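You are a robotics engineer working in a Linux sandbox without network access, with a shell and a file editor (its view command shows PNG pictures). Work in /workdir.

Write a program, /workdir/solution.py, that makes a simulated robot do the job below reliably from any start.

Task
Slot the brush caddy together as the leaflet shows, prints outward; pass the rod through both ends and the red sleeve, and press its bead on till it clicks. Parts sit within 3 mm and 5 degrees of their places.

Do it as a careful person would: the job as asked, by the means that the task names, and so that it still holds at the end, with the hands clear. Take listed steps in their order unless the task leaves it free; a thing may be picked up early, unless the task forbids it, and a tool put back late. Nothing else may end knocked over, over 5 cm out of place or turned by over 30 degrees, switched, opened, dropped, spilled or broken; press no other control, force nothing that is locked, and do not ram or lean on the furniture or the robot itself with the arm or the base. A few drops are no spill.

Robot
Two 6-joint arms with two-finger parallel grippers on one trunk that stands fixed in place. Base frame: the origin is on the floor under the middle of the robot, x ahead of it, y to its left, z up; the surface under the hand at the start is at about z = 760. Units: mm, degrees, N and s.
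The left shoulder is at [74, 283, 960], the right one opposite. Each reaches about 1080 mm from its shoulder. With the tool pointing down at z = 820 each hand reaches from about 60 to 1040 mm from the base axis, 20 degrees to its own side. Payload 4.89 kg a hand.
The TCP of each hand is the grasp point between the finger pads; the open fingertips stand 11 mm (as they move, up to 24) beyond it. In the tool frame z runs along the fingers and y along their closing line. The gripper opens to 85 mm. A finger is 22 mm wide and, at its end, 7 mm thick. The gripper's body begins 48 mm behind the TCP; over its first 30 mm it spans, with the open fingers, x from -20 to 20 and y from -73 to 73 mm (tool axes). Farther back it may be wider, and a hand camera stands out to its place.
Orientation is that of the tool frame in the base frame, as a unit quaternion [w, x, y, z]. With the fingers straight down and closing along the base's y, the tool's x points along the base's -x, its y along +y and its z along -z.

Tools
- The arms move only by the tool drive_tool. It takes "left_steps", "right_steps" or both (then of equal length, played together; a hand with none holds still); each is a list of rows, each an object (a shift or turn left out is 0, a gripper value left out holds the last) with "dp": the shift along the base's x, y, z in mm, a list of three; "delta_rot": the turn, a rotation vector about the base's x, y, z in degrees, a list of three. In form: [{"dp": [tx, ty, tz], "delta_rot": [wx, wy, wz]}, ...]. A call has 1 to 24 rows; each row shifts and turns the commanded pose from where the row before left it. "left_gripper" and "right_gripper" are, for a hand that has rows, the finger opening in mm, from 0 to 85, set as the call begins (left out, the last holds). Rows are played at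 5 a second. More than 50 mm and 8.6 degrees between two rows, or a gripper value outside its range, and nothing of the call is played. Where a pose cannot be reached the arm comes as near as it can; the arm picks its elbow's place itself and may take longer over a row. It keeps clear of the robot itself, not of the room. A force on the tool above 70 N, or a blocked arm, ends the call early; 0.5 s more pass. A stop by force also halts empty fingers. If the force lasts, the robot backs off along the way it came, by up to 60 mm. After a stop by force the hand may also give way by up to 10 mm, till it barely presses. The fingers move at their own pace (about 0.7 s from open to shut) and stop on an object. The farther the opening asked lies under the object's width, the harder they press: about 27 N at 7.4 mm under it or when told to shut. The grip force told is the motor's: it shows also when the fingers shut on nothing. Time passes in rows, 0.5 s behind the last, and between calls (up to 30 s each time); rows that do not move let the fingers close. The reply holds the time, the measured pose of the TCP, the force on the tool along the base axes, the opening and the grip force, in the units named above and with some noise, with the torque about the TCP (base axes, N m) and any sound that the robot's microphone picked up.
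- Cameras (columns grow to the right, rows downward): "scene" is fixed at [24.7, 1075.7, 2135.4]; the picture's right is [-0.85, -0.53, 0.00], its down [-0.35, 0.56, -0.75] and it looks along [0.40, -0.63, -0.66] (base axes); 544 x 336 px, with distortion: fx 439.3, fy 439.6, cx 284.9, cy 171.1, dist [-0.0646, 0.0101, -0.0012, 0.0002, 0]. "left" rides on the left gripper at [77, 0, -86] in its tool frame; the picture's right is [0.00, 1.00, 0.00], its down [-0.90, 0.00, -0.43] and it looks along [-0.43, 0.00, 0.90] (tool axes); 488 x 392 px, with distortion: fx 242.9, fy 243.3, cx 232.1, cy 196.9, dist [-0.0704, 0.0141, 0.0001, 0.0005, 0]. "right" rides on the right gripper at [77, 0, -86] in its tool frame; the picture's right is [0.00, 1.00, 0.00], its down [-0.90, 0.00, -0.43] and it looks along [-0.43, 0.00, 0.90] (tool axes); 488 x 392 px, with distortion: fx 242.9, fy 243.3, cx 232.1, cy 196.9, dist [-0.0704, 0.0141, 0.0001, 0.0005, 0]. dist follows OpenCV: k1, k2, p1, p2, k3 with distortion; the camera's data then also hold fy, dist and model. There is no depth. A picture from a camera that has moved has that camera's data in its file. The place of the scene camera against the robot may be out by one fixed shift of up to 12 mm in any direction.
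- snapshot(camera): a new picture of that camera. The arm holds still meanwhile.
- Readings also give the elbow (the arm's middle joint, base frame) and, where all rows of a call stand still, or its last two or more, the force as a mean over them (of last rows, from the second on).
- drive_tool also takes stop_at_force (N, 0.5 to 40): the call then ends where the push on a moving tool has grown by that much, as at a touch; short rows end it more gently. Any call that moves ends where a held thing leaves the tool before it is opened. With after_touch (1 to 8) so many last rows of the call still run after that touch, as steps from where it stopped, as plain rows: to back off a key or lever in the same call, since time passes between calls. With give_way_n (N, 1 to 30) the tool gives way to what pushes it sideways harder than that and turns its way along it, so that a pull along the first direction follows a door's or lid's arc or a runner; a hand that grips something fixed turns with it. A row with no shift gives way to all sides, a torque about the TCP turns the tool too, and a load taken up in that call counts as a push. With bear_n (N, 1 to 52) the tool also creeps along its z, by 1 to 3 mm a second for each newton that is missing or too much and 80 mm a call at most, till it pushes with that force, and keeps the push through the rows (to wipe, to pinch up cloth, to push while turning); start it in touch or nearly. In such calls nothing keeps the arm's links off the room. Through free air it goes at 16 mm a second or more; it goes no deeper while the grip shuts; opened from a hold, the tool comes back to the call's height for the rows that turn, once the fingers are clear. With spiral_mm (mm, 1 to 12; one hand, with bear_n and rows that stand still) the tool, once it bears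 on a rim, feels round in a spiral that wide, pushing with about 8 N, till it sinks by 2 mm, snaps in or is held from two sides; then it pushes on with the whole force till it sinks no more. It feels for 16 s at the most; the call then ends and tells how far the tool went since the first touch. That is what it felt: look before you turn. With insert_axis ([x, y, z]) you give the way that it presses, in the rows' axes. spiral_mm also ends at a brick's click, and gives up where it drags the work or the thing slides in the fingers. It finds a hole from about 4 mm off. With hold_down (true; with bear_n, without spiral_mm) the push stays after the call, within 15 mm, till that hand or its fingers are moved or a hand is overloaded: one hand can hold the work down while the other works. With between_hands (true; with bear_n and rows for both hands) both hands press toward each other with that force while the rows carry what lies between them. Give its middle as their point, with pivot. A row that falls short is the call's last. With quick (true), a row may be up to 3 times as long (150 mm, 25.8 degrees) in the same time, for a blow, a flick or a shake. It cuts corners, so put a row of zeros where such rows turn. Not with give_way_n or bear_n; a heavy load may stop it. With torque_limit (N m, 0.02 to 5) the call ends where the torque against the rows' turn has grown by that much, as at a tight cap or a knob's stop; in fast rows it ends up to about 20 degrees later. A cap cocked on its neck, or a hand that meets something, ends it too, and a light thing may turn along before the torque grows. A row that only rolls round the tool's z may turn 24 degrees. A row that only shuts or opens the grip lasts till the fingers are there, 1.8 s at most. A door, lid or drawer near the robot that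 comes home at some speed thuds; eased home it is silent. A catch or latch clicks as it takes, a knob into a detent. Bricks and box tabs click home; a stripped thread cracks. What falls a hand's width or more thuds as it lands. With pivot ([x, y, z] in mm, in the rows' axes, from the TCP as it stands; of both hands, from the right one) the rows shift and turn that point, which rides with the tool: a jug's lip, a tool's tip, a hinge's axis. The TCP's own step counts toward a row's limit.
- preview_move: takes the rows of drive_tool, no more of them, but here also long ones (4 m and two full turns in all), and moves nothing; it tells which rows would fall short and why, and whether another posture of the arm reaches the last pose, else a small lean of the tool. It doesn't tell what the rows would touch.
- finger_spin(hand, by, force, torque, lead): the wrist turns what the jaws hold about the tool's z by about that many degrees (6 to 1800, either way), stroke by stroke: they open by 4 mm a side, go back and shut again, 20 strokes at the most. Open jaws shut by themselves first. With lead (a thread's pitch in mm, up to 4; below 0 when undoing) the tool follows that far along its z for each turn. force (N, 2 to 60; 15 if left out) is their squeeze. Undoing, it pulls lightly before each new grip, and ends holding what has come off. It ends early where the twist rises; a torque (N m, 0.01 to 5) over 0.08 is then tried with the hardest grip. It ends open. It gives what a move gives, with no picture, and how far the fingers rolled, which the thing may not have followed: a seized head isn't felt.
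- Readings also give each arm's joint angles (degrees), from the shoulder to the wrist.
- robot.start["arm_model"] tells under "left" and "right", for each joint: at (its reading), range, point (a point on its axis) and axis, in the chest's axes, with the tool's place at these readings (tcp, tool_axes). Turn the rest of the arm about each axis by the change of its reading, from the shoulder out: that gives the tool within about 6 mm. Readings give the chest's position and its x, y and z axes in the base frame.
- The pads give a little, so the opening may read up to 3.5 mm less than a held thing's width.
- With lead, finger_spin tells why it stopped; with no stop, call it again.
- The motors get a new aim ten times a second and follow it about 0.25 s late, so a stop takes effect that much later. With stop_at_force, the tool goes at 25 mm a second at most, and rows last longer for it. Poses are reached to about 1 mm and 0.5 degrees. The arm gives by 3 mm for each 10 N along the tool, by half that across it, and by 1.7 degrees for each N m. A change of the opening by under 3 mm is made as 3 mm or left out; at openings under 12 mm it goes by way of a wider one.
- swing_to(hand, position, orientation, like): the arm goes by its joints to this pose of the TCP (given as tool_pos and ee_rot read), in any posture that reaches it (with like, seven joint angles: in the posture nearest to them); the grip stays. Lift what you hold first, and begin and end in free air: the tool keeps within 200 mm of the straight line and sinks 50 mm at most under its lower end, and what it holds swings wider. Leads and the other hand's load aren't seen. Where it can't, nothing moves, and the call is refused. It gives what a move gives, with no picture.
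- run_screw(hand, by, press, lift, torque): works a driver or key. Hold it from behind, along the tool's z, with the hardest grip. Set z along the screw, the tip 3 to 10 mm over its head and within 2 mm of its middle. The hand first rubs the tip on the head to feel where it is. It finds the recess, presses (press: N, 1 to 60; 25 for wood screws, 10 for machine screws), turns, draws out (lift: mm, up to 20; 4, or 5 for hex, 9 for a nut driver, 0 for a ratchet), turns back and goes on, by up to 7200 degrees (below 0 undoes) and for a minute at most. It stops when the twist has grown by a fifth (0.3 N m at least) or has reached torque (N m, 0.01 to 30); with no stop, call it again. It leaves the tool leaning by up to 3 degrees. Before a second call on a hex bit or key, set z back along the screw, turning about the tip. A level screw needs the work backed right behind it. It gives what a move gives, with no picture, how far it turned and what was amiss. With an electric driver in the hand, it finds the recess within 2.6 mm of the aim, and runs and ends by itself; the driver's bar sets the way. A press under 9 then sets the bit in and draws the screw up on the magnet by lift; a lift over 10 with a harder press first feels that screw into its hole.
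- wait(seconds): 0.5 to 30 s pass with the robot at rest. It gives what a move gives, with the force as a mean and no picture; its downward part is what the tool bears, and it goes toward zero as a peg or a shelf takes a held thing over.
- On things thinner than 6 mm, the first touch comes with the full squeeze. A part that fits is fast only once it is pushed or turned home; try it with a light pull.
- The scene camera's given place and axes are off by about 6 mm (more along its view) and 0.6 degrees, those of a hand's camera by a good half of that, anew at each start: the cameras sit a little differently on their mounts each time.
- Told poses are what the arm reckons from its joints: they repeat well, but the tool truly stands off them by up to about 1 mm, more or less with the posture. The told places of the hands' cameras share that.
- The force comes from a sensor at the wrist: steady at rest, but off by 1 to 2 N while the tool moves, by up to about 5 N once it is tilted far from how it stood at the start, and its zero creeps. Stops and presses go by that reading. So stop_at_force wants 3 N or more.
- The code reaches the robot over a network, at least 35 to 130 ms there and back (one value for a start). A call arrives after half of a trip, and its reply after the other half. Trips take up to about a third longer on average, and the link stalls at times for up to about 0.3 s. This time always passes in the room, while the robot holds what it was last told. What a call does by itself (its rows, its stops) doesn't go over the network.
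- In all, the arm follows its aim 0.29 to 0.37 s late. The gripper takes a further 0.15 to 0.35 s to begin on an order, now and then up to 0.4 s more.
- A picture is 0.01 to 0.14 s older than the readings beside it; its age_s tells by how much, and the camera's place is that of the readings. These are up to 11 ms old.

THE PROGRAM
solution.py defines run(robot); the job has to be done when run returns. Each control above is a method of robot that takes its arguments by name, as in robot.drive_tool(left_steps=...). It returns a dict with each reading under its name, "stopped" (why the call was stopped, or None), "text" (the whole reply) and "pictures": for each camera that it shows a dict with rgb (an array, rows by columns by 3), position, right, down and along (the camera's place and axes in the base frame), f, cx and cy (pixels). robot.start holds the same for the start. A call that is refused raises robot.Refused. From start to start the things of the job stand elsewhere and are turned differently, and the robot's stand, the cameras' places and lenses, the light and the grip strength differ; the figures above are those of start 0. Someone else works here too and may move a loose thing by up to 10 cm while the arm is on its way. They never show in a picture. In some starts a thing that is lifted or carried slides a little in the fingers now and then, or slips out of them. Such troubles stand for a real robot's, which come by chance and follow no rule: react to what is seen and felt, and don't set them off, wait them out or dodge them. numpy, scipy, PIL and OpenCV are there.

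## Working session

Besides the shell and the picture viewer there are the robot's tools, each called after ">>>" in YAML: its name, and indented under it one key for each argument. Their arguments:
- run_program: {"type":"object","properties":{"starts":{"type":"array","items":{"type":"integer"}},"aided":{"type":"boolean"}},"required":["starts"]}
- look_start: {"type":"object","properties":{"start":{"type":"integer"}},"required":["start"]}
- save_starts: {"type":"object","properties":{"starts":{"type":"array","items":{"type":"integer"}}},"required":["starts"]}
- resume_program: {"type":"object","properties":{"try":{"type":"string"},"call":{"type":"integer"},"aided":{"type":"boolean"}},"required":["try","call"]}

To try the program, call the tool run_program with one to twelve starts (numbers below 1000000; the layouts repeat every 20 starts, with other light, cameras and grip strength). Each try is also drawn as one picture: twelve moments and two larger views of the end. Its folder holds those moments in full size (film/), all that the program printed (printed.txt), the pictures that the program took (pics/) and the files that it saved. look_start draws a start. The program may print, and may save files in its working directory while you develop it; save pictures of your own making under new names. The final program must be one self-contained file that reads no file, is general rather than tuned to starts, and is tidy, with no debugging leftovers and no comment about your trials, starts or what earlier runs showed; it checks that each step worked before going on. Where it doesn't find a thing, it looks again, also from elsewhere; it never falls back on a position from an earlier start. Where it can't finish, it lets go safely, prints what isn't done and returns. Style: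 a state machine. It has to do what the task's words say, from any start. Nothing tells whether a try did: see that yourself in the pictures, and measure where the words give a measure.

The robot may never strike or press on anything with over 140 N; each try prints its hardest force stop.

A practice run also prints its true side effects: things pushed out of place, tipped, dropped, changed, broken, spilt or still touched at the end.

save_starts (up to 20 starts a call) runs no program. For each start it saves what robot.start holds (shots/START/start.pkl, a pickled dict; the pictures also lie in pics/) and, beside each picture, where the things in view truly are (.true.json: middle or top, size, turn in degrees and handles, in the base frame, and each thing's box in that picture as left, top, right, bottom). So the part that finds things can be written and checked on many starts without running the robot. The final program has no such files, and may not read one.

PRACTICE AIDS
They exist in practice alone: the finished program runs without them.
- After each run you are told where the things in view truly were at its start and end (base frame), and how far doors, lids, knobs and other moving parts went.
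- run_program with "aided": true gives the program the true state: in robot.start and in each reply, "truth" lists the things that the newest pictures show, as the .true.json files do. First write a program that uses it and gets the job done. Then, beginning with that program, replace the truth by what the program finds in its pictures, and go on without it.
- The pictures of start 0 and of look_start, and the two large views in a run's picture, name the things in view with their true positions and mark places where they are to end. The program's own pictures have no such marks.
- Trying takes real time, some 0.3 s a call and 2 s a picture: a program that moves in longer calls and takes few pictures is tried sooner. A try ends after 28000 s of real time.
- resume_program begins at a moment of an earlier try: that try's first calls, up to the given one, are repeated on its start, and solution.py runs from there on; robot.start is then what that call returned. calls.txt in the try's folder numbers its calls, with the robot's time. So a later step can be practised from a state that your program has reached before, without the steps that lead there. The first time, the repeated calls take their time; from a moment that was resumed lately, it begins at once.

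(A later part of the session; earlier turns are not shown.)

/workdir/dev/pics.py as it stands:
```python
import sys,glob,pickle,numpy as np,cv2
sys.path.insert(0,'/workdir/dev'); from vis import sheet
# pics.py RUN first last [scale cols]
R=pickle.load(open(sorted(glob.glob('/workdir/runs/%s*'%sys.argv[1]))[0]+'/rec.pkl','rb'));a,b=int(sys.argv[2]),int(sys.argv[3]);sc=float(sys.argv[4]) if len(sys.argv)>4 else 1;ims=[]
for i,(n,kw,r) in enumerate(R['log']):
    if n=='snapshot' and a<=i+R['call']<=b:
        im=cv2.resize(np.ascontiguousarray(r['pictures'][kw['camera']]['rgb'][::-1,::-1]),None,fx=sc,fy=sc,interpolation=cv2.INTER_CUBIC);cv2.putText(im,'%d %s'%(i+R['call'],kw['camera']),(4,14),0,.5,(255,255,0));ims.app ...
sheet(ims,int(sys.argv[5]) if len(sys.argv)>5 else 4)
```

>>> run_program:
  starts: [2,3,4,6,7,9]

```text
start 2: the program ran to its end; ended at 1309 s after 783 calls; force stops 0; side effects: none; picture: runs/038_start2/film.png
truly, at the start (base frame, mm): berry end panel middle [650.0, 175.0, 878.0], turned -90.0 degrees; berry end panel middle [590.0, 175.0, 878.0], turned -90.0 degrees; long divider middle [575.0, -290.0, 833.0], turned -90.0 degrees; flower side panel middle [675.0, -290.0, 832.0], turned -90.0 degrees; flower side panel middle [625.0, -290.0, 832.0], turned -90.0 degrees; short divider middle [640.0, 310.0, 828.0], turned -90.0 degrees; short divider middle [585.0, 310.0, 828.0], turned -90.0 degrees; short divider middle [530.0, 310.0, 828.0], turned -90.0 degrees; handle sleeve middle [522.0, -290.0, 825.0], turned 5.0 degrees; handle rod middle [469.0, -286.0, 827.0], turned -180.0 degrees; handle bead middle [515.0, 172.0, 825.0], turned 91.0 degrees; drying box plug middle [820.0, -648.0, 920.0], turned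 -180.0 degrees; drying box knob middle [894.0, -454.0, 840.0], turned to -35.0 degrees (shut -35.0, open 35.0); drying box door middle [901.0, -276.0, 887.0], turned to 0.0 degrees (shut 0.0, open 110.0); mixing cup middle [832.0, 308.0, 795.0], turned -90.0 degrees; leaflet middle [1030.0, -315.0, 1133.0], turned -90.0 degrees
truly, at the end (base frame, mm): berry end panel middle [567.0, 186.0, 825.0], turned 4.0 degrees; berry end panel middle [570.0, 55.0, 879.0], turned 180.0 degrees; long divider middle [569.0, -29.0, 834.0], turned -90.0 degrees; flower side panel middle [675.0, -290.0, 832.0], turned -90.0 degrees; flower side panel middle [611.0, -128.0, 815.0], turned -144.0 degrees; short divider middle [640.0, 310.0, 828.0], turned -90.0 degrees; short divider middle [585.0, 310.0, 828.0], turned -90.0 degrees; short divider middle [530.0, 310.0, 828.0], turned -90.0 degrees; handle sleeve middle [521.0, -293.0, 825.0], turned 0.0 degrees; handle rod middle [469.0, -285.0, 827.0], turned -180.0 degrees; handle bead middle [514.0, 171.0, 825.0], turned 1.0 degrees; drying box door middle [901.0, -276.0, 887.0], turned to 0.0 degrees (shut 0.0, open 110.0); caddy floor middle [570.0, -30.0, 806.0], turned -90.0 degrees; mixing cup middle [832.0, 308.0, 795.0], turned -90.0 degrees; caddy work board middle [570.0, -30.0, 793.0], turned -90.0 degrees; paint cup middle [820.0, 400.0, 790.0], turned -90.0 degrees
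truly, parts that move: drying box knob turns from -35 (shut) to 35 (open) degrees: -35 at the start, -35 to -35 on the way, -35 at the end; drying box door turns from 0 (shut) to 110 (open) degrees: 0 at the start, 0 to 0 on the way, 0 at the end
DROP end [ 40.  59. 225.] #133
Setback in LINE_UP_PLATE (right end): the end slipped out of the left hand
DROP long [   2. -115.  197.] #268
Setback in LINE_UP_PLATE (long divider): the long slipped out of the right hand
Setback in PICK (long divider): the long lies where the fingers cannot get at it
Setback in DISLODGE (long divider): the long had to be pushed out of a tight place
Setback in INSERT_PLATE (long divider): it does not go in
Setback in INSERT_PLATE (long divider): it does not go in
DROP side [   6. -130.  197.] #616
Setback in LINE_UP_PLATE (near side): the side slipped out of the right hand
The end is no longer in its place.
Setback in LINE_UP_PLATE (right end): the left hand has no clear way
Setback in LINE_UP_PLATE (right end): the left hand has no clear way
Setback in LINE_UP_PLATE (right end): the left hand has no clear way
Setback in LINE_UP_PLATE (right end): the left hand has no clear way
Setback in LINE_UP_PLATE (right end): the left hand has no clear way
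Not done: right end, near side, far side, left short divider, middle short divider, right short divider, sleeve, rod, bead
END #783 t=1309 cpu=238

start 3: the program ran to its end; ended at 940 s after 571 calls; force stops 0; side effects: none; picture: runs/038_start3/film.png
truly, at the start (base frame, mm): berry end panel middle [650.0, 225.0, 878.0], turned -90.0 degrees; berry end panel middle [590.0, 225.0, 878.0], turned -90.0 degrees; long divider middle [575.0, -240.0, 833.0], turned -90.0 degrees; flower side panel middle [675.0, -240.0, 832.0], turned -90.0 degrees; flower side panel middle [625.0, -240.0, 832.0], turned -90.0 degrees; short divider middle [640.0, 360.0, 828.0], turned -90.0 degrees; short divider middle [585.0, 360.0, 828.0], turned -90.0 degrees; short divider middle [530.0, 360.0, 828.0], turned -90.0 degrees; handle sleeve middle [522.0, -240.0, 825.0], turned 5.0 degrees; handle rod middle [469.0, -236.0, 827.0], turned 180.0 degrees; handle bead middle [515.0, 222.0, 825.0], turned 91.0 degrees; caddy floor middle [570.0, 20.0, 806.0], turned -90.0 degrees; caddy work board middle [570.0, 20.0, 793.0], turned -90.0 degrees; drying box door middle [901.0, -226.0, 887.0], turned to 0.0 degrees (shut 0.0, open 110.0); mixing cup middle [832.0, 358.0, 795.0], turned -90.0 degrees; drying box knob middle [894.0, -404.0, 840.0], turned to -35.0 degrees (shut -35.0, open 35.0)
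truly, at the end (base frame, mm): berry end panel middle [559.0, 239.0, 830.0], turned 3.0 degrees; berry end panel middle [570.0, 105.0, 879.0], turned 180.0 degrees; long divider middle [570.0, 20.0, 834.0], turned -90.0 degrees; flower side panel middle [675.0, -240.0, 832.0], turned -90.0 degrees; flower side panel middle [487.0, 36.0, 812.0], turned -82.0 degrees; short divider middle [640.0, 360.0, 828.0], turned -90.0 degrees; short divider middle [585.0, 360.0, 828.0], turned -90.0 degrees; short divider middle [530.0, 360.0, 828.0], turned -90.0 degrees; handle sleeve middle [522.0, -240.0, 825.0], turned 180.0 degrees; handle rod middle [469.0, -236.0, 827.0], turned 180.0 degrees; handle bead middle [515.0, 196.0, 811.0], turned -60.0 degrees; caddy floor middle [570.0, 20.0, 806.0], turned -90.0 degrees; drying box door middle [901.0, -226.0, 887.0], turned to 0.0 degrees (shut 0.0, open 110.0); mixing cup middle [832.0, 358.0, 795.0], turned -90.0 degrees; caddy work board middle [570.0, 20.0, 793.0], turned -90.0 degrees; paint cup middle [820.0, 450.0, 790.0], turned -90.0 degrees
truly, parts that move: drying box door turns from 0 (shut) to 110 (open) degrees: 0 at the start, 0 to 0 on the way, 0 at the end; drying box knob turns from -35 (shut) to 35 (open) degrees: -35 at the start, -35 to -35 on the way, -35 at the end
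DROP end [ 80. 205. 196.] #133
Setback in LINE_UP_PLATE (right end): the end slipped out of the left hand
DROP long [   3. -203.  196.] #252
Setback in LINE_UP_PLATE (long divider): the long slipped out of the right hand
DROP side [-35. -25. 196.] #392
Setback in LINE_UP_PLATE (near side): the side slipped out of the right hand
The end is no longer in its place.
Setback in LINE_UP_PLATE (right end): the left hand has no clear way
Setback in LINE_UP_PLATE (right end): the left hand has no clear way
Setback in LINE_UP_PLATE (right end): the left hand has no clear way
Setback in LINE_UP_PLATE (right end): the left hand has no clear way
Setback in LINE_UP_PLATE (right end): the left hand has no clear way
Not done: right end, near side, far side, left short divider, middle short divider, right short divider, sleeve, rod, bead
END #571 t=940 cpu=179

start 4: the program ran to its end; ended at 2855 s after 1643 calls; force stops 0; side effects: none; picture: runs/038_start4/film.png
truly, at the start (base frame, mm): berry end panel middle [550.0, 225.0, 878.0], turned -90.0 degrees; berry end panel middle [490.0, 225.0, 878.0], turned -90.0 degrees; long divider middle [475.0, -240.0, 833.0], turned -90.0 degrees; flower side panel middle [575.0, -240.0, 832.0], turned -90.0 degrees; flower side panel middle [525.0, -240.0, 832.0], turned -90.0 degrees; short divider middle [540.0, 360.0, 828.0], turned -90.0 degrees; short divider middle [485.0, 360.0, 828.0], turned -90.0 degrees; short divider middle [430.0, 360.0, 828.0], turned -90.0 degrees; handle sleeve middle [422.0, -240.0, 825.0], turned 5.0 degrees; handle rod middle [369.0, -236.0, 827.0], turned 180.0 degrees; handle bead middle [415.0, 222.0, 825.0], turned 91.0 degrees; drying box door middle [801.0, -226.0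, 887.0], turned to 0.0 degrees (shut 0.0, open 110.0); leaflet middle [930.0, -265.0, 1133.0], turned -90.0 degrees; mixing cup middle [732.0, 358.0, 795.0], turned -90.0 degrees; felt block middle [725.0, 155.0, 774.0], turned -55.0 degrees; wax tin middle [750.0, 245.0, 770.0], turned -90.0 degrees
truly, at the end (base frame, mm): berry end panel middle [470.0, -65.0, 879.0], turned 0.0 degrees; berry end panel middle [470.0, 105.0, 879.0], turned -180.0 degrees; long divider middle [376.0, -51.0, 864.0], turned 0.0 degrees; flower side panel middle [515.0, 20.0, 844.0], turned 90.0 degrees; flower side panel middle [425.0, 19.0, 844.0], turned -90.0 degrees; short divider middle [341.0, -50.0, 839.0], turned 90.0 degrees; short divider middle [481.0, 96.0, 853.0], turned -1.0 degrees; short divider middle [403.0, -51.0, 897.0], turned -90.0 degrees; handle rod middle [369.0, -236.0, 827.0], turned 180.0 degrees; handle bead middle [415.0, 222.0, 825.0], turned 91.0 degrees; drying box door middle [801.0, -226.0, 887.0], turned to 0.0 degrees (shut 0.0, open 110.0); caddy floor middle [470.0, 20.0, 806.0], turned -90.0 degrees; mixing cup middle [732.0, 358.0, 795.0], turned -90.0 degrees; caddy work board middle [470.0, 20.0, 793.0], turned -90.0 degrees; paint cup middle [720.0, 450.0, 790.0], turned -90.0 degrees; drying box knob middle [794.0, -404.0, 840.0], turned to -35.0 degrees (shut -35.0, open 35.0)
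truly, parts that move: drying box door turns from 0 (shut) to 110 (open) degrees: 0 at the start, 0 to 0 on the way, 0 at the end; drying box knob turns from -35 (shut) to 35 (open) degrees: -35 at the start, -35 to -35 on the way, -35 at the end
DROP end [ 39.  59. 226.] #133
Setback in LINE_UP_PLATE (right end): the end slipped out of the left hand
DROP long [   5. -260.  169.] #268
Setback in LINE_UP_PLATE (long divider): the long slipped out of the right hand
DROP side [  16. -155.  197.] #405
Setback in LINE_UP_PLATE (near side): the side slipped out of the right hand
DROP side [  80. -147.  181.] #542
Setback in LINE_UP_PLATE (far side): the side slipped out of the right hand
DROP short [-22. 213. 187.] #662
Setback in LINE_UP_PLATE (left short divider): the short slipped out of the left hand
DROP short [ 13. 204. 192.] #802
Setback in LINE_UP_PLATE (middle short divider): the short slipped out of the left hand
DROP short [  4. -22. 192.] #957
Setback in LINE_UP_PLATE (right short divider): the short slipped out of the left hand
Setback in PICK (right short divider): the short lies where the fingers cannot get at it
Setback in DISLODGE (right short divider): the short had to be pushed out of a tight place
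Setback in DISLODGE (right short divider): the short had to be pushed out of a tight place
DROP sleeve [-15. -86. 173.] #1274
Setback in HOLD_SLEEVE (sleeve): the sleeve slipped out of the left hand
The short is no longer in its place.
Setback in STRAIGHTEN (middle short divider): the long is not to be seen where it should be
The short is no longer in its place.
The short is no longer in its place.
Setback in CHOOSE (long divider): the short is not the part that is needed now
Setback in LINE_UP_PLATE (long divider): the left hand has no clear way
Setback in LINE_UP_PLATE (long divider): the left hand has no clear way
Setback in LINE_UP_PLATE (long divider): the left hand has no clear way
Setback in LINE_UP_PLATE (long divider): the left hand has no clear way
Not done: long divider, left short divider, middle short divider, right short divider, sleeve, rod, bead
END #1643 t=2854 cpu=477

start 6: the program ran to its end; ended at 2200 s after 1381 calls; force stops 0; side effects: none; picture: runs/038_start6/film.png
truly, at the start (base frame, mm): berry end panel middle [650.0, 125.0, 878.0], turned -90.0 degrees; berry end panel middle [590.0, 125.0, 878.0], turned -90.0 degrees; long divider middle [575.0, -340.0, 833.0], turned -90.0 degrees; flower side panel middle [675.0, -340.0, 832.0], turned -90.0 degrees; flower side panel middle [625.0, -340.0, 832.0], turned -90.0 degrees; short divider middle [640.0, 260.0, 828.0], turned -90.0 degrees; short divider middle [585.0, 260.0, 828.0], turned -90.0 degrees; short divider middle [530.0, 260.0, 828.0], turned -90.0 degrees; handle sleeve middle [522.0, -340.0, 825.0], turned 5.0 degrees; handle rod middle [469.0, -336.0, 827.0], turned 180.0 degrees; handle bead middle [515.0, 122.0, 825.0], turned 91.0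 degrees; caddy floor middle [570.0, -80.0, 806.0], turned -90.0 degrees; caddy work board middle [570.0, -80.0, 793.0], turned -90.0 degrees; drying box door middle [901.0, -326.0, 887.0], turned to 0.0 degrees (shut 0.0, open 110.0); felt block middle [825.0, 55.0, 774.0], turned -55.0 degrees
truly, at the end (base frame, mm): berry end panel middle [570.0, -165.0, 879.0], turned 0.0 degrees; berry end panel middle [570.0, 5.0, 879.0], turned 180.0 degrees; long divider middle [569.0, -80.0, 834.0], turned -90.0 degrees; flower side panel middle [615.0, -80.0, 844.0], turned 90.0 degrees; flower side panel middle [525.0, -80.0, 844.0], turned -90.0 degrees; short divider middle [569.0, -122.0, 840.0], turned 1.0 degrees; short divider middle [569.0, -80.0, 840.0], turned 0.0 degrees; short divider middle [569.0, -38.0, 840.0], turned 180.0 degrees; handle sleeve middle [493.0, -225.0, 816.0], turned -129.0 degrees; handle rod middle [558.0, -308.0, 808.0], turned -180.0 degrees; caddy floor middle [570.0, -80.0, 806.0], turned -90.0 degrees; mixing cup middle [832.0, 258.0, 795.0], turned -90.0 degrees; caddy work board middle [570.0, -80.0, 793.0], turned -90.0 degrees; drying box plug middle [820.0, -698.0, 920.0], turned 180.0 degrees; paint cup middle [820.0, 350.0, 790.0], turned -90.0 degrees; wax tin middle [850.0, 145.0, 770.0], turned -90.0 degrees
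truly, parts that move: drying box door turns from 0 (shut) to 110 (open) degrees: 0 at the start, 0 to 0 on the way, 0 at the end; drying box knob turns from -35 (shut) to 35 (open) degrees: -35 at the start, -35 to -35 on the way, -35 at the end
DROP end [ 61. 132. 226.] #133
Setback in LINE_UP_PLATE (right end): the end slipped out of the left hand
DROP long [  1. -28. 196.] #265
Setback in LINE_UP_PLATE (long divider): the long slipped out of the right hand
DROP side [  45. -233.  197.] #418
Setback in LINE_UP_PLATE (near side): the side slipped out of the right hand
DROP side [ 64. -80. 181.] #539
Setback in LINE_UP_PLATE (far side): the side slipped out of the right hand
DROP short [-21. 206. 188.] #676
Setback in LINE_UP_PLATE (left short divider): the short slipped out of the left hand
DROP short [ 14. 340. 165.] #813
Setback in LINE_UP_PLATE (middle short divider): the short slipped out of the left hand
DROP short [  8.  -0. 192.] #969
Setback in LINE_UP_PLATE (right short divider): the short slipped out of the left hand
DROP sleeve [ -32. -173.  173.] #1093
Setback in HOLD_SLEEVE (sleeve): the sleeve slipped out of the left hand
DROP rod [ -41. -237.   99.] #1182
Setback in THREAD_ROD (rod): the rod slipped out of the right hand
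Setback in PICK (rod): the rod lies where the fingers cannot get at it
Setback in DISLODGE (rod): the rod had to be pushed out of a tight place
Setback in DISLODGE (rod): the rod had to be pushed out of a tight place
Setback in DISLODGE (rod): the rod had to be pushed out of a tight place
Setback in DISLODGE (rod): the rod had to be pushed out of a tight place
Not done: rod, bead
END #1381 t=2200 cpu=356

start 7: the program ran to its end; ended at 1428 s after 870 calls; force stops 0; side effects: none; picture: runs/038_start7/film.png
truly, at the start (base frame, mm): berry end panel middle [600.0, 225.0, 878.0], turned -90.0 degrees; berry end panel middle [540.0, 225.0, 878.0], turned -90.0 degrees; long divider middle [525.0, -240.0, 833.0], turned -90.0 degrees; flower side panel middle [625.0, -240.0, 832.0], turned -90.0 degrees; flower side panel middle [575.0, -240.0, 832.0], turned -90.0 degrees; short divider middle [590.0, 360.0, 828.0], turned -90.0 degrees; short divider middle [535.0, 360.0, 828.0], turned -90.0 degrees; short divider middle [480.0, 360.0, 828.0], turned -90.0 degrees; handle sleeve middle [472.0, -240.0, 825.0], turned 5.0 degrees; handle rod middle [419.0, -236.0, 827.0], turned 180.0 degrees; handle bead middle [465.0, 222.0, 825.0], turned 91.0 degrees; caddy floor middle [520.0, 20.0, 806.0], turned -90.0 degrees; drying box door middle [851.0, -226.0, 887.0], turned to 0.0 degrees (shut 0.0, open 110.0); caddy work board middle [520.0, 20.0, 793.0], turned -90.0 degrees
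truly, at the end (base frame, mm): berry end panel middle [520.0, -65.0, 879.0], turned 0.0 degrees; berry end panel middle [520.0, 105.0, 879.0], turned 180.0 degrees; long divider middle [520.0, 21.0, 834.0], turned -90.0 degrees; flower side panel middle [565.0, 21.0, 844.0], turned 90.0 degrees; flower side panel middle [475.0, 21.0, 844.0], turned -90.0 degrees; short divider middle [590.0, 360.0, 828.0], turned -90.0 degrees; short divider middle [460.0, 528.0, 763.0], turned -71.0 degrees; short divider middle [519.0, 63.0, 840.0], turned 0.0 degrees; handle sleeve middle [471.0, -240.0, 825.0], turned 0.0 degrees; handle rod middle [419.0, -236.0, 827.0], turned 180.0 degrees; handle bead middle [465.0, 222.0, 825.0], turned 91.0 degrees; caddy floor middle [520.0, 20.0, 806.0], turned -90.0 degrees; drying box door middle [851.0, -226.0, 887.0], turned to 0.0 degrees (shut 0.0, open 110.0); mixing cup middle [782.0, 358.0, 795.0], turned -90.0 degrees; caddy work board middle [520.0, 20.0, 793.0], turned -90.0 degrees; paint cup middle [770.0, 450.0, 790.0], turned -90.0 degrees
truly, parts that move: drying box door turns from 0 (shut) to 110 (open) degrees: 0 at the start, 0 to 0 on the way, 0 at the end; drying box knob turns from -35 (shut) to 35 (open) degrees: -35 at the start, -35 to -35 on the way, -35 at the end
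DROP end [ 27.  11. 225.] #131
Setback in LINE_UP_PLATE (right end): the end slipped out of the left hand
DROP long [   3. -115.  197.] #264
Setback in LINE_UP_PLATE (long divider): the long slipped out of the right hand
DROP side [  26. -181.  198.] #402
Setback in LINE_UP_PLATE (near side): the side slipped out of the right hand
DROP side [ 108. -260.  181.] #521
Setback in LINE_UP_PLATE (far side): the side slipped out of the right hand
DROP short [-40. 340. 165.] #638
Setback in LINE_UP_PLATE (left short divider): the short slipped out of the left hand
DROP short [ 14. 284. 192.] #760
Setback in LINE_UP_PLATE (middle short divider): the short slipped out of the left hand
Not found: short
Not done: middle short divider, right short divider, sleeve, rod, bead
END #870 t=1428 cpu=244

start 9: the program ran to its end; ended at 2362 s after 1486 calls; force stops 0; side effects: none; picture: runs/038_start9/film.png
truly, at the start (base frame, mm): berry end panel middle [500.0, 225.0, 878.0], turned -90.0 degrees; berry end panel middle [440.0, 225.0, 878.0], turned -90.0 degrees; long divider middle [425.0, -240.0, 833.0], turned -90.0 degrees; flower side panel middle [525.0, -240.0, 832.0], turned -90.0 degrees; flower side panel middle [475.0, -240.0, 832.0], turned -90.0 degrees; short divider middle [490.0, 360.0, 828.0], turned -90.0 degrees; short divider middle [435.0, 360.0, 828.0], turned -90.0 degrees; short divider middle [380.0, 360.0, 828.0], turned -90.0 degrees; handle sleeve middle [372.0, -240.0, 825.0], turned 5.0 degrees; handle rod middle [319.0, -236.0, 827.0], turned 180.0 degrees; handle bead middle [365.0, 222.0, 825.0], turned 91.0 degrees; leaflet middle [880.0, -265.0, 1133.0], turned -90.0 degrees; drying box door middle [751.0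, -226.0, 887.0], turned to 0.0 degrees (shut 0.0, open 110.0); bead jar lid middle [820.0, 460.0, 847.0], turned -90.0 degrees; mixing cup middle [682.0, 358.0, 795.0], turned -90.0 degrees; paint cup middle [670.0, 450.0, 790.0], turned -90.0 degrees
truly, at the end (base frame, mm): berry end panel middle [420.0, -65.0, 879.0], turned -1.0 degrees; berry end panel middle [420.0, 105.0, 879.0], turned 180.0 degrees; long divider middle [420.0, 20.0, 834.0], turned -90.0 degrees; flower side panel middle [465.0, 20.0, 844.0], turned 90.0 degrees; flower side panel middle [375.0, 21.0, 844.0], turned -90.0 degrees; short divider middle [420.0, -22.0, 840.0], turned 180.0 degrees; short divider middle [420.0, 20.0, 840.0], turned -180.0 degrees; short divider middle [420.0, 62.0, 840.0], turned 0.0 degrees; handle sleeve middle [420.0, 21.0, 938.0], turned 0.0 degrees; handle rod middle [420.0, 14.0, 939.0], turned 180.0 degrees; handle bead middle [420.0, 120.0, 939.0], turned 0.0 degrees; drying box door middle [751.0, -226.0, 887.0], turned to 0.0 degrees (shut 0.0, open 110.0); caddy floor middle [420.0, 20.0, 806.0], turned -90.0 degrees; mixing cup middle [682.0, 358.0, 795.0], turned -90.0 degrees; caddy work board middle [420.0, 20.0, 793.0], turned -90.0 degrees; paint cup middle [670.0, 450.0, 790.0], turned -90.0 degrees
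truly, parts that move: drying box door turns from 0 (shut) to 110 (open) degrees: 0 at the start, 0 to 0 on the way, 0 at the end; drying box knob turns from -35 (shut) to 35 (open) degrees: -35 at the start, -35 to -35 on the way, -35 at the end
DROP end [ 80. 205. 196.] #131
Setback in LINE_UP_PLATE (right end): the end slipped out of the left hand
DROP long [  1. -29. 196.] #248
Setback in LINE_UP_PLATE (long divider): the long slipped out of the right hand
DROP side [  34. -208.  197.] #413
Setback in LINE_UP_PLATE (near side): the side slipped out of the right hand
Setback in STRAIGHTEN (near side): the side slipped out of the right hand
DROP side [  76. -135.  181.] #612
Setback in LINE_UP_PLATE (far side): the side slipped out of the right hand
DROP short [ -2.  57. 191.] #730
Setback in LINE_UP_PLATE (left short divider): the short slipped out of the left hand
DROP short [  8. 101. 192.] #868
Setback in LINE_UP_PLATE (middle short divider): the short slipped out of the left hand
DROP short [ 31. 117. 186.] #1005
Setback in LINE_UP_PLATE (right short divider): the short slipped out of the left hand
DROP sleeve [ -32. -173.  173.] #1141
Setback in HOLD_SLEEVE (sleeve): the sleeve slipped out of the left hand
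Setback in PICK (rod): the rod is not to be seen where it should be
DROP rod [ -88. -249.   63.] #1266
Setback in THREAD_ROD (rod): the rod slipped out of the right hand
DROP bead [-11. 140. 113.] #1360
Setback in OFFER_BEAD (bead): the bead slipped out of the left hand
The caddy is together.
END #1486 t=2362 cpu=351
```

```bash
cd /workdir && awk '/DROP side/,0' runs/038_start2/log.txt | cut -c1-200 | head -24; echo;  awk '/DROP side/,0' runs/038_start3/log.txt | cut -c1-200 | head -24; echo;  awk '/DROP short \[  4/,0' runs/038_start4/log.txt | cut -c1-200 | head -100
```

```text
!! DROP side [   6. -130.  197.] #616
!! Setback in LINE_UP_PLATE (near side): the side slipped out of the right hand
[search] near side #619 t=992 cpu=146
   M72 #675  | floor 0.80/5515
!! The end is no longer in its place.
   F end 0.67 0.67 0.66 0.31 0.53 0.41 0.36 0.29 [  0.6 -91.8  67.7] y [-0.  -0.1  1. ] z [ 0.  -1.  -0.1]
   F side 0.37 0.88 0.75 [ -33.  -123.7   78.7] y [ 0.29 -0.35  0.89] z [-0.95 -0.21  0.23]
[pick] right end #675 t=1069 cpu=166
   L #681 end d[-0.2  0.2  0.2] r[ 0.2  0.2 -0.1] 0.78  (M73 0.79/199 | M74 0.77/200)
   feel #683 left [ -0.    4.9 -49.8] 6N left 0.0 F[ 0.5 -0.1  0.2]
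   GRIP left 6.0 tips [  0. 108.   0.] dir [ 0. -1.  0.] lean [ 6. -0.  0.  0.] gap 6.0
[straighten] right end #686 t=1102 cpu=167
   #688 heard: thud
   L #704 end d[-0.3 -0.  -0.2] r[-0.2  0.4  0.1] 0.77  (M75 0.81/341 0.69/225 0.80/216 | M76 0.81/341 0.68/225 0.79/218)
   L #704 long d[-0.  0. -0.] r[-0.  0.  0.] 0.84  (M77 0.91/296 0.91/370 0.81/253 | M78 0.91/297 0.91/370 0.81/251)
[line_up_plate] right end #704 t=1131 cpu=174
!! Setback in LINE_UP_PLATE (right end): the left hand has no clear way
[straighten] right end #706 t=1139 cpu=181
   L #722 end d[ 0. -0. -0.] r[-0. -0.  0.] 0.78  (M79 0.83/341 0.70/225 0.79/217 | M80 0.83/342 0.70/225 0.80/215)
   L #722 long d[-0. -0.  0.] r[-0. -0. -0.] 0.84  (M81 0.90/294 0.92/369 0.81/247 | M82 0.91/391 0.92/368 0.79/243)
[line_up_plate] right end #722 t=1167 cpu=185
!! Setback in LINE_UP_PLATE (right end): the left hand has no clear way
[straighten] right end #724 t=1174 cpu=193
   L #740 end d[-0.  -0.  -0.1] r[-0. -0. -0.] 0.78  (M83 0.83/340 0.70/227 0.79/218 | M84 0.83/340 0.70/227 0.79/218)

!! DROP side [-35. -25. 196.] #392
   #393 heard: thud
!! Setback in LINE_UP_PLATE (near side): the side slipped out of the right hand
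[search] near side #395 t=610 cpu=88
   M46 #451  | floor 0.74/5364
!! The end is no longer in its place.
   F end 0.61 0.61 0.56 0.49 0.39 0.26 0.30 0.27 [ -0.2 -89.7  68. ] y [-0.   -0.07  1.  ] z [-0.01 -1.   -0.07]
   F side 0.36 0.83 0.73 [-41.7   8.1  92.8] y [ 0.53 -0.    0.85] z [-0.85  0.01  0.53]
[pick] right end #451 t=686 cpu=109
   L #457 end d[ 1.9 -0.3  0.3] r[-0.3 -0.2  1.5] 0.66  (M47 0.63/182 | M48 0.66/298 | ..16.. | M62 0.62/327)
   feel #459 left [  0.    3.4 -49.9] 6N left 0.1 F[0.1 0.4 0. ]
   GRIP left 6.0 tips [  0. 108.   0.] dir [ 0. -1.  0.] lean [ 4. -2.  0. -0.] gap 6.0
[straighten] right end #462 t=723 cpu=113
   L #480 end d[-0.1 -0.1  6.5] r[5.2 0.1 0.1] 0.79  (M63 0.47/240 0.34/169 0.76/168 | M64 0.75/247 0.70/169 0.79/172)
   L #480 long d[0. 0. 0.] r[-0.  0.  0.] 0.84  (M65 0.89/396 0.95/81 0.78/246 | M66 0.89/396 0.95/81 0.78/245)
   L #484 end d[0.  0.1 0.2] r[ 0.1 -0.3 -0.3] 0.78  (M67 0.80/168 | M68 0.79/163)
   feel #486 right [ -0.   -4.9 -49.8] 6N left -0.8 F[ 0.2 -0.7  0.8]
   GRIP right 6.0 tips [  0. 108.   0.] dir [-0. -1.  0.] lean [-6. -0.  0. -1.] gap 6.0
[line_up_plate] right end #491 t=771 cpu=120
!! Setback in LINE_UP_PLATE (right end): the left hand has no clear way
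[straighten] right end #493 t=775 cpu=127
   L #510 end d[-0.2  0.4  0.1] r[0.1 0.1 0.1] 0.80  (M69 0.84/259 0.71/214 0.76/166 | M70 0.84/259 0.71/215 0.77/166)
   L #510 long d[-0. -0.  0.] r[ 0. -0. -0.] 0.84  (M71 0.92/396 0.94/82 0.77/264 | M72 0.92/396 0.94/82 0.77/260)
[line_up_plate] right end #510 t=804 cpu=131

!! DROP short [  4. -22. 192.] #957
   #958 heard: thud
!! Setback in LINE_UP_PLATE (right short divider): the short slipped out of the left hand
[search] right short divider #960 t=1593 cpu=212
   M128 #1013  | floor 0.88/4753
   F short 0.88 0.77 [195.8   8.7 -49.7] y [-1.   -0.08 -0.01] z [-0.01 -0.    1.  ]
[pick] right short divider #1013 t=1667 cpu=221
!! Setback in PICK (right short divider): the short lies where the fingers cannot get at it
[search] right short divider #1015 t=1677 cpu=228
   M129 #1067  | floor 0.88/4729
   F short 0.88 0.77 [195.8   8.7 -49.6] y [-1.   -0.08 -0.01] z [-0.01 -0.    1.  ]
[pick] right short divider #1067 t=1756 cpu=237
[dislodge] right short divider #1069 t=1766 cpu=244
   feel #1073 left [ -0.  -0. -75.] 10N left 0.2 F[-0.9  0.6  0.4]
   feel #1074 left [-34.3  29.1   0. ] 6N left 0.1 F[-0.5 -0.1  0.4]
!! Setback in DISLODGE (right short divider): the short had to be pushed out of a tight place
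[search] right short divider #1076 t=1792 cpu=245
   M130 #1129  | floor 0.89/4720
   F short 0.89 0.77 [195.8   8.8 -49.7] y [-1.   -0.08 -0.01] z [-0.01 -0.    1.  ]
[pick] right short divider #1129 t=1867 cpu=253
[dislodge] right short divider #1131 t=1877 cpu=262
   feel #1135 left [ -0.  -0. -75.] 10N left 0.1 F[-0.8  0.5  0.5]
   feel #1136 left [-34.3  29.1   0. ] 6N left 0.1 F[-0.4  0.1  0.3]
!! Setback in DISLODGE (right short divider): the short had to be pushed out of a tight place
[search] right short divider #1138 t=1903 cpu=262
   M131 #1191  | floor 0.89/4727
   F short 0.88 0.77 [195.8   8.8 -49.6] y [-1.   -0.08 -0.01] z [-0.01 -0.    1.  ]
[pick] right short divider #1191 t=1978 cpu=270
   L #1196 short d[-0.5  0.1  0.8] r[ 1.2 -0.5  0.1] 0.96  (M132 0.97/474 | M133 0.97/473)
   feel #1198 left [  0.  -0. -50.] 6N left 0.2 F[-1.2 -0.5  0. ]
   GRIP left 82 tips [ 0.  8. -4.] dir [ 0. -0. -1.] lean [ 0.  0. -0.  5.] gap 82.4
[hand_over] right short divider #1201 t=2003 cpu=273
   L #1209 short d[-0.   0.3  0.9] r[0.2 0.5 0.2] 0.89  (M134 0.90/221 | M135 0.90/221)
   feel #1211 right [  0.   35.3 -35.4] 6N left 0.2 F[-0.1 -0.2 -0.1]
   GRIP right 6.0 tips [-14.  44.   0.] dir [ 0.62 -0.79  0.  ] lean [45. -0.  0. -0.] gap 6.1
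[straighten] right short divider #1217 t=2031 cpu=274
   L #1235 end d[ 0.1 -0.   0.1] r[-0.2  0.1 -0. ] 0.84  (M136 0.79/330 0.91/321 0.83/440 | M137 0.78/330 0.90/321 0.83/435)
   L #1235 end d[-0. -0. -0.] r[0. 0. 0.] 0.83  (M138 0.81/332 0.85/370 0.77/200 | M139 0.81/333 0.85/370 0.78/200)
   L #1235 long d[ 0. -0. -0.] r[-0. -0. -0.] 0.89  (M140 0.92/353 0.91/277 0.89/75 | M141 0.92/355 0.90/277 0.89/75)
[line_up_plate] right short divider #1235 t=2057 cpu=283
   feel #1240 right [ -0.  -0. -90.] 10N left -0.1 F[-2.5 -1.1  1.7]
   M142 #1243  | floor 0.92/351
   L #1244 short d[-0.3  0.4 -0.2] r[-0.2 -0.1  0.3] 0.89  (M143 0.85/228 0.93/293 | M144 0.85/228 0.93/294)
   L #1247 short d[ 0.1  0.2 -0.1] r[-0.   0.1 -0. ] 0.89  (M145 0.88/229 0.91/289 | M146 0.88/228 0.92/289)
[insert_plate] right short divider #1248 t=2088 cpu=287
   feel #1250 right [ -0.  -0. -61.] 7N left -0.2 F[-1.9 -0.9  2.4]
[check_plate] right short divider #1252 t=2099 cpu=287
   L #1260 short d[-0.2 -0.1  0.4] r[-0.7 -0.4  0.2] 0.88  (M147 0.90/157 0.92/186 0.82/87 | M148 0.90/157 0.92/186 0.82/87)
[pick] sleeve #1260 t=2108 cpu=289
   feel #1266 left [  -0.   -0. -105.] 10N left 0.3 F[-2.4  0.8  0.4]
   L #1267 sleeve d[-0.3  0.2 -0.4] r[-0.1 -0.   0. ] 0.91  (M149 0.92/494 | M150 0.92/494)
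   feel #1269 left [  0.   0. -50.] 6N left -0.1 F[-1.9  0.9  1.1]
   GRIP left 22 tips [ 0. 11. 25.] dir [ 0.    0.91 -0.42] lean [-25.  -0.   0. -90.] gap 22.1
[hold_sleeve] sleeve #1272 t=2133 cpu=291
!! DROP sleeve [-15. -86. 173.] #1274
!! Setback in HOLD_SLEEVE (sleeve): the sleeve slipped out of the left hand
[search] sleeve #1277 t=2141 cpu=293
   M151 #1328  | floor 0.89/4657
!! The short is no longer in its place.
   F short 0.61 0.71 0.71 [13.2  2.5 14.9] y [0.99 0.12 0.  ] z [ 0.12 -0.99 -0.01]
   F sleeve 0.55 0.85 [-27.2 -23.4  92.2] y [0.62 0.54 0.57] z [-0.04  0.75 -0.66]
[pick] middle short divider #1328 t=2214 cpu=303
   L #1334 short d[-0.3 -0.4  0.1] r[-0.   0.1  0.2] 0.96  (M152 0.98/159 | M153 0.99/157)
   feel #1336 left [ -0.1   0.7 -50. ] 6N left 0.5 F[-1.4  0.8  0. ]
   GRIP left 6.0 tips [-22.  39.   0.] dir [ 1. -0.  0.] lean [ 1. -0.  0.  7.] gap 6.1
[hand_over] middle short divider #1339 t=2241 cpu=305
   #1342 heard: thud, thud, thud
   L #1346 short d[ 0.5 -1.1 -0.8] r[-0.6 -0.4  4.2] 0.73  (M154 0.71/285 | M155 0.74/280)
   feel #1348 right [ -0.1  35.3 -35.4] 6N left -0.1 F[ 0.6 -0.5  0.3]
   GRIP right 6.0 tips [-22.  34.   0.] dir [ 0. -1.  0.] lean [49. -1.  0. 90.] gap 6.1
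[straighten] middle short divider #1354 t=2270 cpu=307
   L #1373 end d[-0.  -0.  -0.2] r[-0.3  0.1  0.1] 0.83  (M156 0.78/338 0.90/321 0.82/441 | M157 0.78/338 0.90/321 0.83/446)
   L #1373 end d[-0. -0.  0.] r[0. 0. 0.] 0.82  (M158 0.83/241 0.81/272 0.76/160 | M159 0.83/241 0.81/273 0.77/160)
   L #1373 long d[ 0.8 -1.3  0.7] r[-21.3   1.2  -0.4] 0.22  (M160 0.11/330 0.29/200 0.13/66 | M161 0.09/344 0.33/189 0.24/70 | ..16.. | M175 0.11/209 0.26/62 0.55/20)
!! Setback in STRAIGHTEN (middle short divider): the long is not to be seen where it should be
[search] middle short divider #1373 t=2300 cpu=356
   M176 #1419  | floor 0.77/4561
!! The short is no longer in its place.
!! The short is no longer in its place.
   F short 0.38 0.76 0.73 [-50.9 -31.7  85.6] y [-0.23  0.81  0.54] z [-0.61 -0.56  0.57]
   F short 0.25 0.34 0.31 0.34 0.35 0.43 0.26 0.29 0.39 NONE
   F long 0.62 0.72 0.49 [-23.4 -12.8  58.7] y [-0.25  0.78  0.57] z [ 0.76 -0.21  0.62]
   M177 #1464  | floor 0.86/4212
   F short 0.34 0.34 0.27 0.75 0.82 [ 0.9 16.  38.8] y [-0.25  0.78  0.57] z [ 0.5   0.61 -0.62]
!! Setback in CHOOSE (long divider): the short is not the part that is needed now
[put_back] long divider #1464 t=2476 cpu=391
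   feel #1471 right [  -0.    -0.  -398.4] 4N left 194.0 F[ 1.3  0.  -0.6]
[search] long divider #1473 t=2511 cpu=392
   M178 #1528  | floor 0.85/4334
   F short 0.41 0.90 0.77 [16.9 41.8 73.3] y [ 0.88 -0.14  0.45] z [-0.36  0.4   0.84]
[pick] long divider #1528 t=2592 cpu=405
   L #1535 long d[-0.5  0.5 -0.3] r[0.1 0.5 0.3] 0.87  (M179 0.88/298 | M180 0.88/299)
   feel #1537 right [ -8.8  27.1 -41.1] 6N left 0.4 F[ 0.4 -0.2  0.9]
   GRIP right 56 tips [-70.  28.  -6.] dir [ 0.71  0.   -0.71] lean [34.  7. -0. 17.] gap 56.0
[hand_over] long divider #1540 t=2625 cpu=411
   L #1548 long d[0.5 1.  0.1] r[-0.7 -0.4 -0.2] 0.88  (M181 0.87/502 | M182 0.88/774)
   feel #1550 left [ -0.  -34.3 -36.4] 6N left 0.3 F[-2.3  1.5  1.5]
   GRIP left 6.0 tips [ 0. 33.  0.] dir [ 0.09 -1.   -0.  ] lean [ -44.   -0.    0. -135.] gap 6.1
[straighten] long divider #1556 t=2651 cpu=413
   L #1576 end d[ 0.   0.1 -0.1] r[-0.   0.3  0.1] 0.78  (M183 0.80/296 0.79/325 0.64/127 | M184 0.81/297 0.79/326 0.64/127)
```

```bash
cd /workdir && awk '/DROP rod/,0' runs/038_start6/log.txt | cut -c1-200 | head -50; python dev/pics.py 038_start6 1330 1362 1 3
```

```text
!! DROP rod [ -41. -237.   99.] #1182
!! Setback in THREAD_ROD (rod): the rod slipped out of the right hand
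[search] rod #1185 t=1874 cpu=272
   #1196 right hand would fall short: row 3, 4, 5, 6 (row 3: joint 3 at its end (1 is at the shoulder); short by 5.0 mm and 2.0 degrees; no clear posture reach
   #1197 right hand would fall short: row 5, 6, 7, 8 (row 5: the arm would meet the other arm; short by 22.0 mm and 10.0 degrees; no clear posture reaches the 
   #1198 right hand would fall short: row 5, 6 (row 5: the arm would meet the other arm; short by 19.0 mm and 7.0 degrees; another posture of the arm reaches t
   #1199 right hand would fall short: row 7, 8 (row 7: the arm would meet the other arm; short by 55.0 mm and 24.0 degrees; another posture of the arm reaches 
   #1200 right hand would fall short: row 3, 4, 5, 6, 7 (row 3: the arm would meet the other arm; short by 13.0 mm and 6.0 degrees; no clear posture reaches th
   #1201 right hand would fall short: row 5, 6, 7, 8, 9 (row 5: the arm would meet the other arm; short by 67.0 mm and 34.0 degrees; no clear posture reaches t
   M157 #1217  | floor 0.83/2541
   F rod 0.80 [ -18.4 -229.3   -3. ] y [-0.16  0.02  0.99] z [-0.05  1.   -0.03]
[pick] rod #1217 t=1922 cpu=289
!! Setback in PICK (rod): the rod lies where the fingers cannot get at it
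[search] rod #1217 t=1922 cpu=289
   #1227 right hand would fall short: row 3, 4, 5, 6 (row 3: joint 3 at its end (1 is at the shoulder); short by 5.0 mm and 2.0 degrees; no clear posture reach
   #1228 right hand would fall short: row 5, 6, 7, 8 (row 5: the arm would meet the other arm; short by 21.0 mm and 9.0 degrees; no clear posture reaches the l
   #1229 right hand would fall short: row 5, 6 (row 5: the arm would meet the other arm; short by 19.0 mm and 7.0 degrees; another posture of the arm reaches t
   #1230 right hand would fall short: row 7, 8 (row 7: the arm would meet the other arm; short by 54.0 mm and 24.0 degrees; another posture of the arm reaches 
   #1231 right hand would fall short: row 3, 4, 5, 6, 7 (row 3: the arm would meet the other arm; short by 13.0 mm and 6.0 degrees; no clear posture reaches th
   #1232 right hand would fall short: row 5, 6, 7, 8, 9 (row 5: the arm would meet the other arm; short by 67.0 mm and 34.0 degrees; no clear posture reaches t
   M158 #1248  | floor 0.83/2539
   F rod 0.78 [ -18.4 -229.2   -3. ] y [-0.01  0.03  1.  ] z [-0.05  1.   -0.03]
[pick] rod #1248 t=1970 cpu=304
[dislodge] rod #1248 t=1970 cpu=304
   feel #1252 right [ -0.  -0. -45.] 10N left -0.1 F[-1.1 -0.9 -0.1]
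   feel #1253 right [-2.4 44.9  0. ] 6N left 37.0 F[-1.7 -3.  -0.9]
!! Setback in DISLODGE (rod): the rod had to be pushed out of a tight place
[search] rod #1255 t=1985 cpu=304
   #1266 right hand would fall short: row 3, 4, 5, 6 (row 3: joint 3 at its end (1 is at the shoulder); short by 5.0 mm and 2.0 degrees; no clear posture reach
   #1267 right hand would fall short: row 5, 6, 7, 8 (row 5: the arm would meet the other arm; short by 22.0 mm and 10.0 degrees; no clear posture reaches the 
   #1268 right hand would fall short: row 5, 6 (row 5: the arm would meet the other arm; short by 20.0 mm and 7.0 degrees; another posture of the arm reaches t
   #1269 right hand would fall short: row 7, 8 (row 7: the arm would meet the other arm; short by 55.0 mm and 24.0 degrees; another posture of the arm reaches 
   #1270 right hand would fall short: row 3, 4, 5, 6, 7 (row 3: the arm would meet the other arm; short by 13.0 mm and 6.0 degrees; no clear posture reaches th
   #1271 right hand would fall short: row 5, 6, 7, 8, 9 (row 5: the arm would meet the other arm; short by 67.0 mm and 34.0 degrees; no clear posture reaches t
   M159 #1287  | floor 0.84/2540
   F rod 0.76 [ -15.1 -227.3   -3.4] y [-0.04  0.03  1.  ] z [-0.01  1.   -0.03]
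[pick] rod #1287 t=2032 cpu=320
[dislodge] rod #1287 t=2032 cpu=320
   feel #1291 right [ -0.  -0. -45.] 10N left 0.3 F[-0.3 -0.6 -1.2]
   feel #1292 right [-0.5 45.   0. ] 6N left 38.7 F[-1.3 -2.6 -1.4]
!! Setback in DISLODGE (rod): the rod had to be pushed out of a tight place
[search] rod #1294 t=2048 cpu=320
   #1305 right hand would fall short: row 3, 4, 5, 6 (row 3: joint 3 at its end (1 is at the shoulder); short by 5.0 mm and 2.0 degrees; no clear posture reach
   #1306 right hand would fall short: row 5, 6, 7, 8 (row 5: the arm would meet the other arm; short by 22.0 mm and 10.0 degrees; no clear posture reaches the 
   #1307 right hand would fall short: row 5, 6 (row 5: the arm would meet the other arm; short by 19.0 mm and 7.0 degrees; another posture of the arm reaches t
   #1308 right hand would fall short: row 7, 8 (row 7: the arm would meet the other arm; short by 54.0 mm and 24.0 degrees; another posture of the arm reaches 
   #1309 right hand would fall short: row 3, 4, 5, 6, 7 (row 3: the arm would meet the other arm; short by 13.0 mm and 6.0 degrees; no clear posture reaches th
   #1310 right hand would fall short: row 5, 6, 7, 8, 9 (row 5: the arm would meet the other arm; short by 67.0 mm and 34.0 degrees; no clear posture reaches t
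   M160 #1326  | floor 0.84/2540
   F rod 0.77 [ -12.7 -226.9   -3.4] y [-0.1   0.03  0.99] z [ 0.02  1.   -0.03]
```

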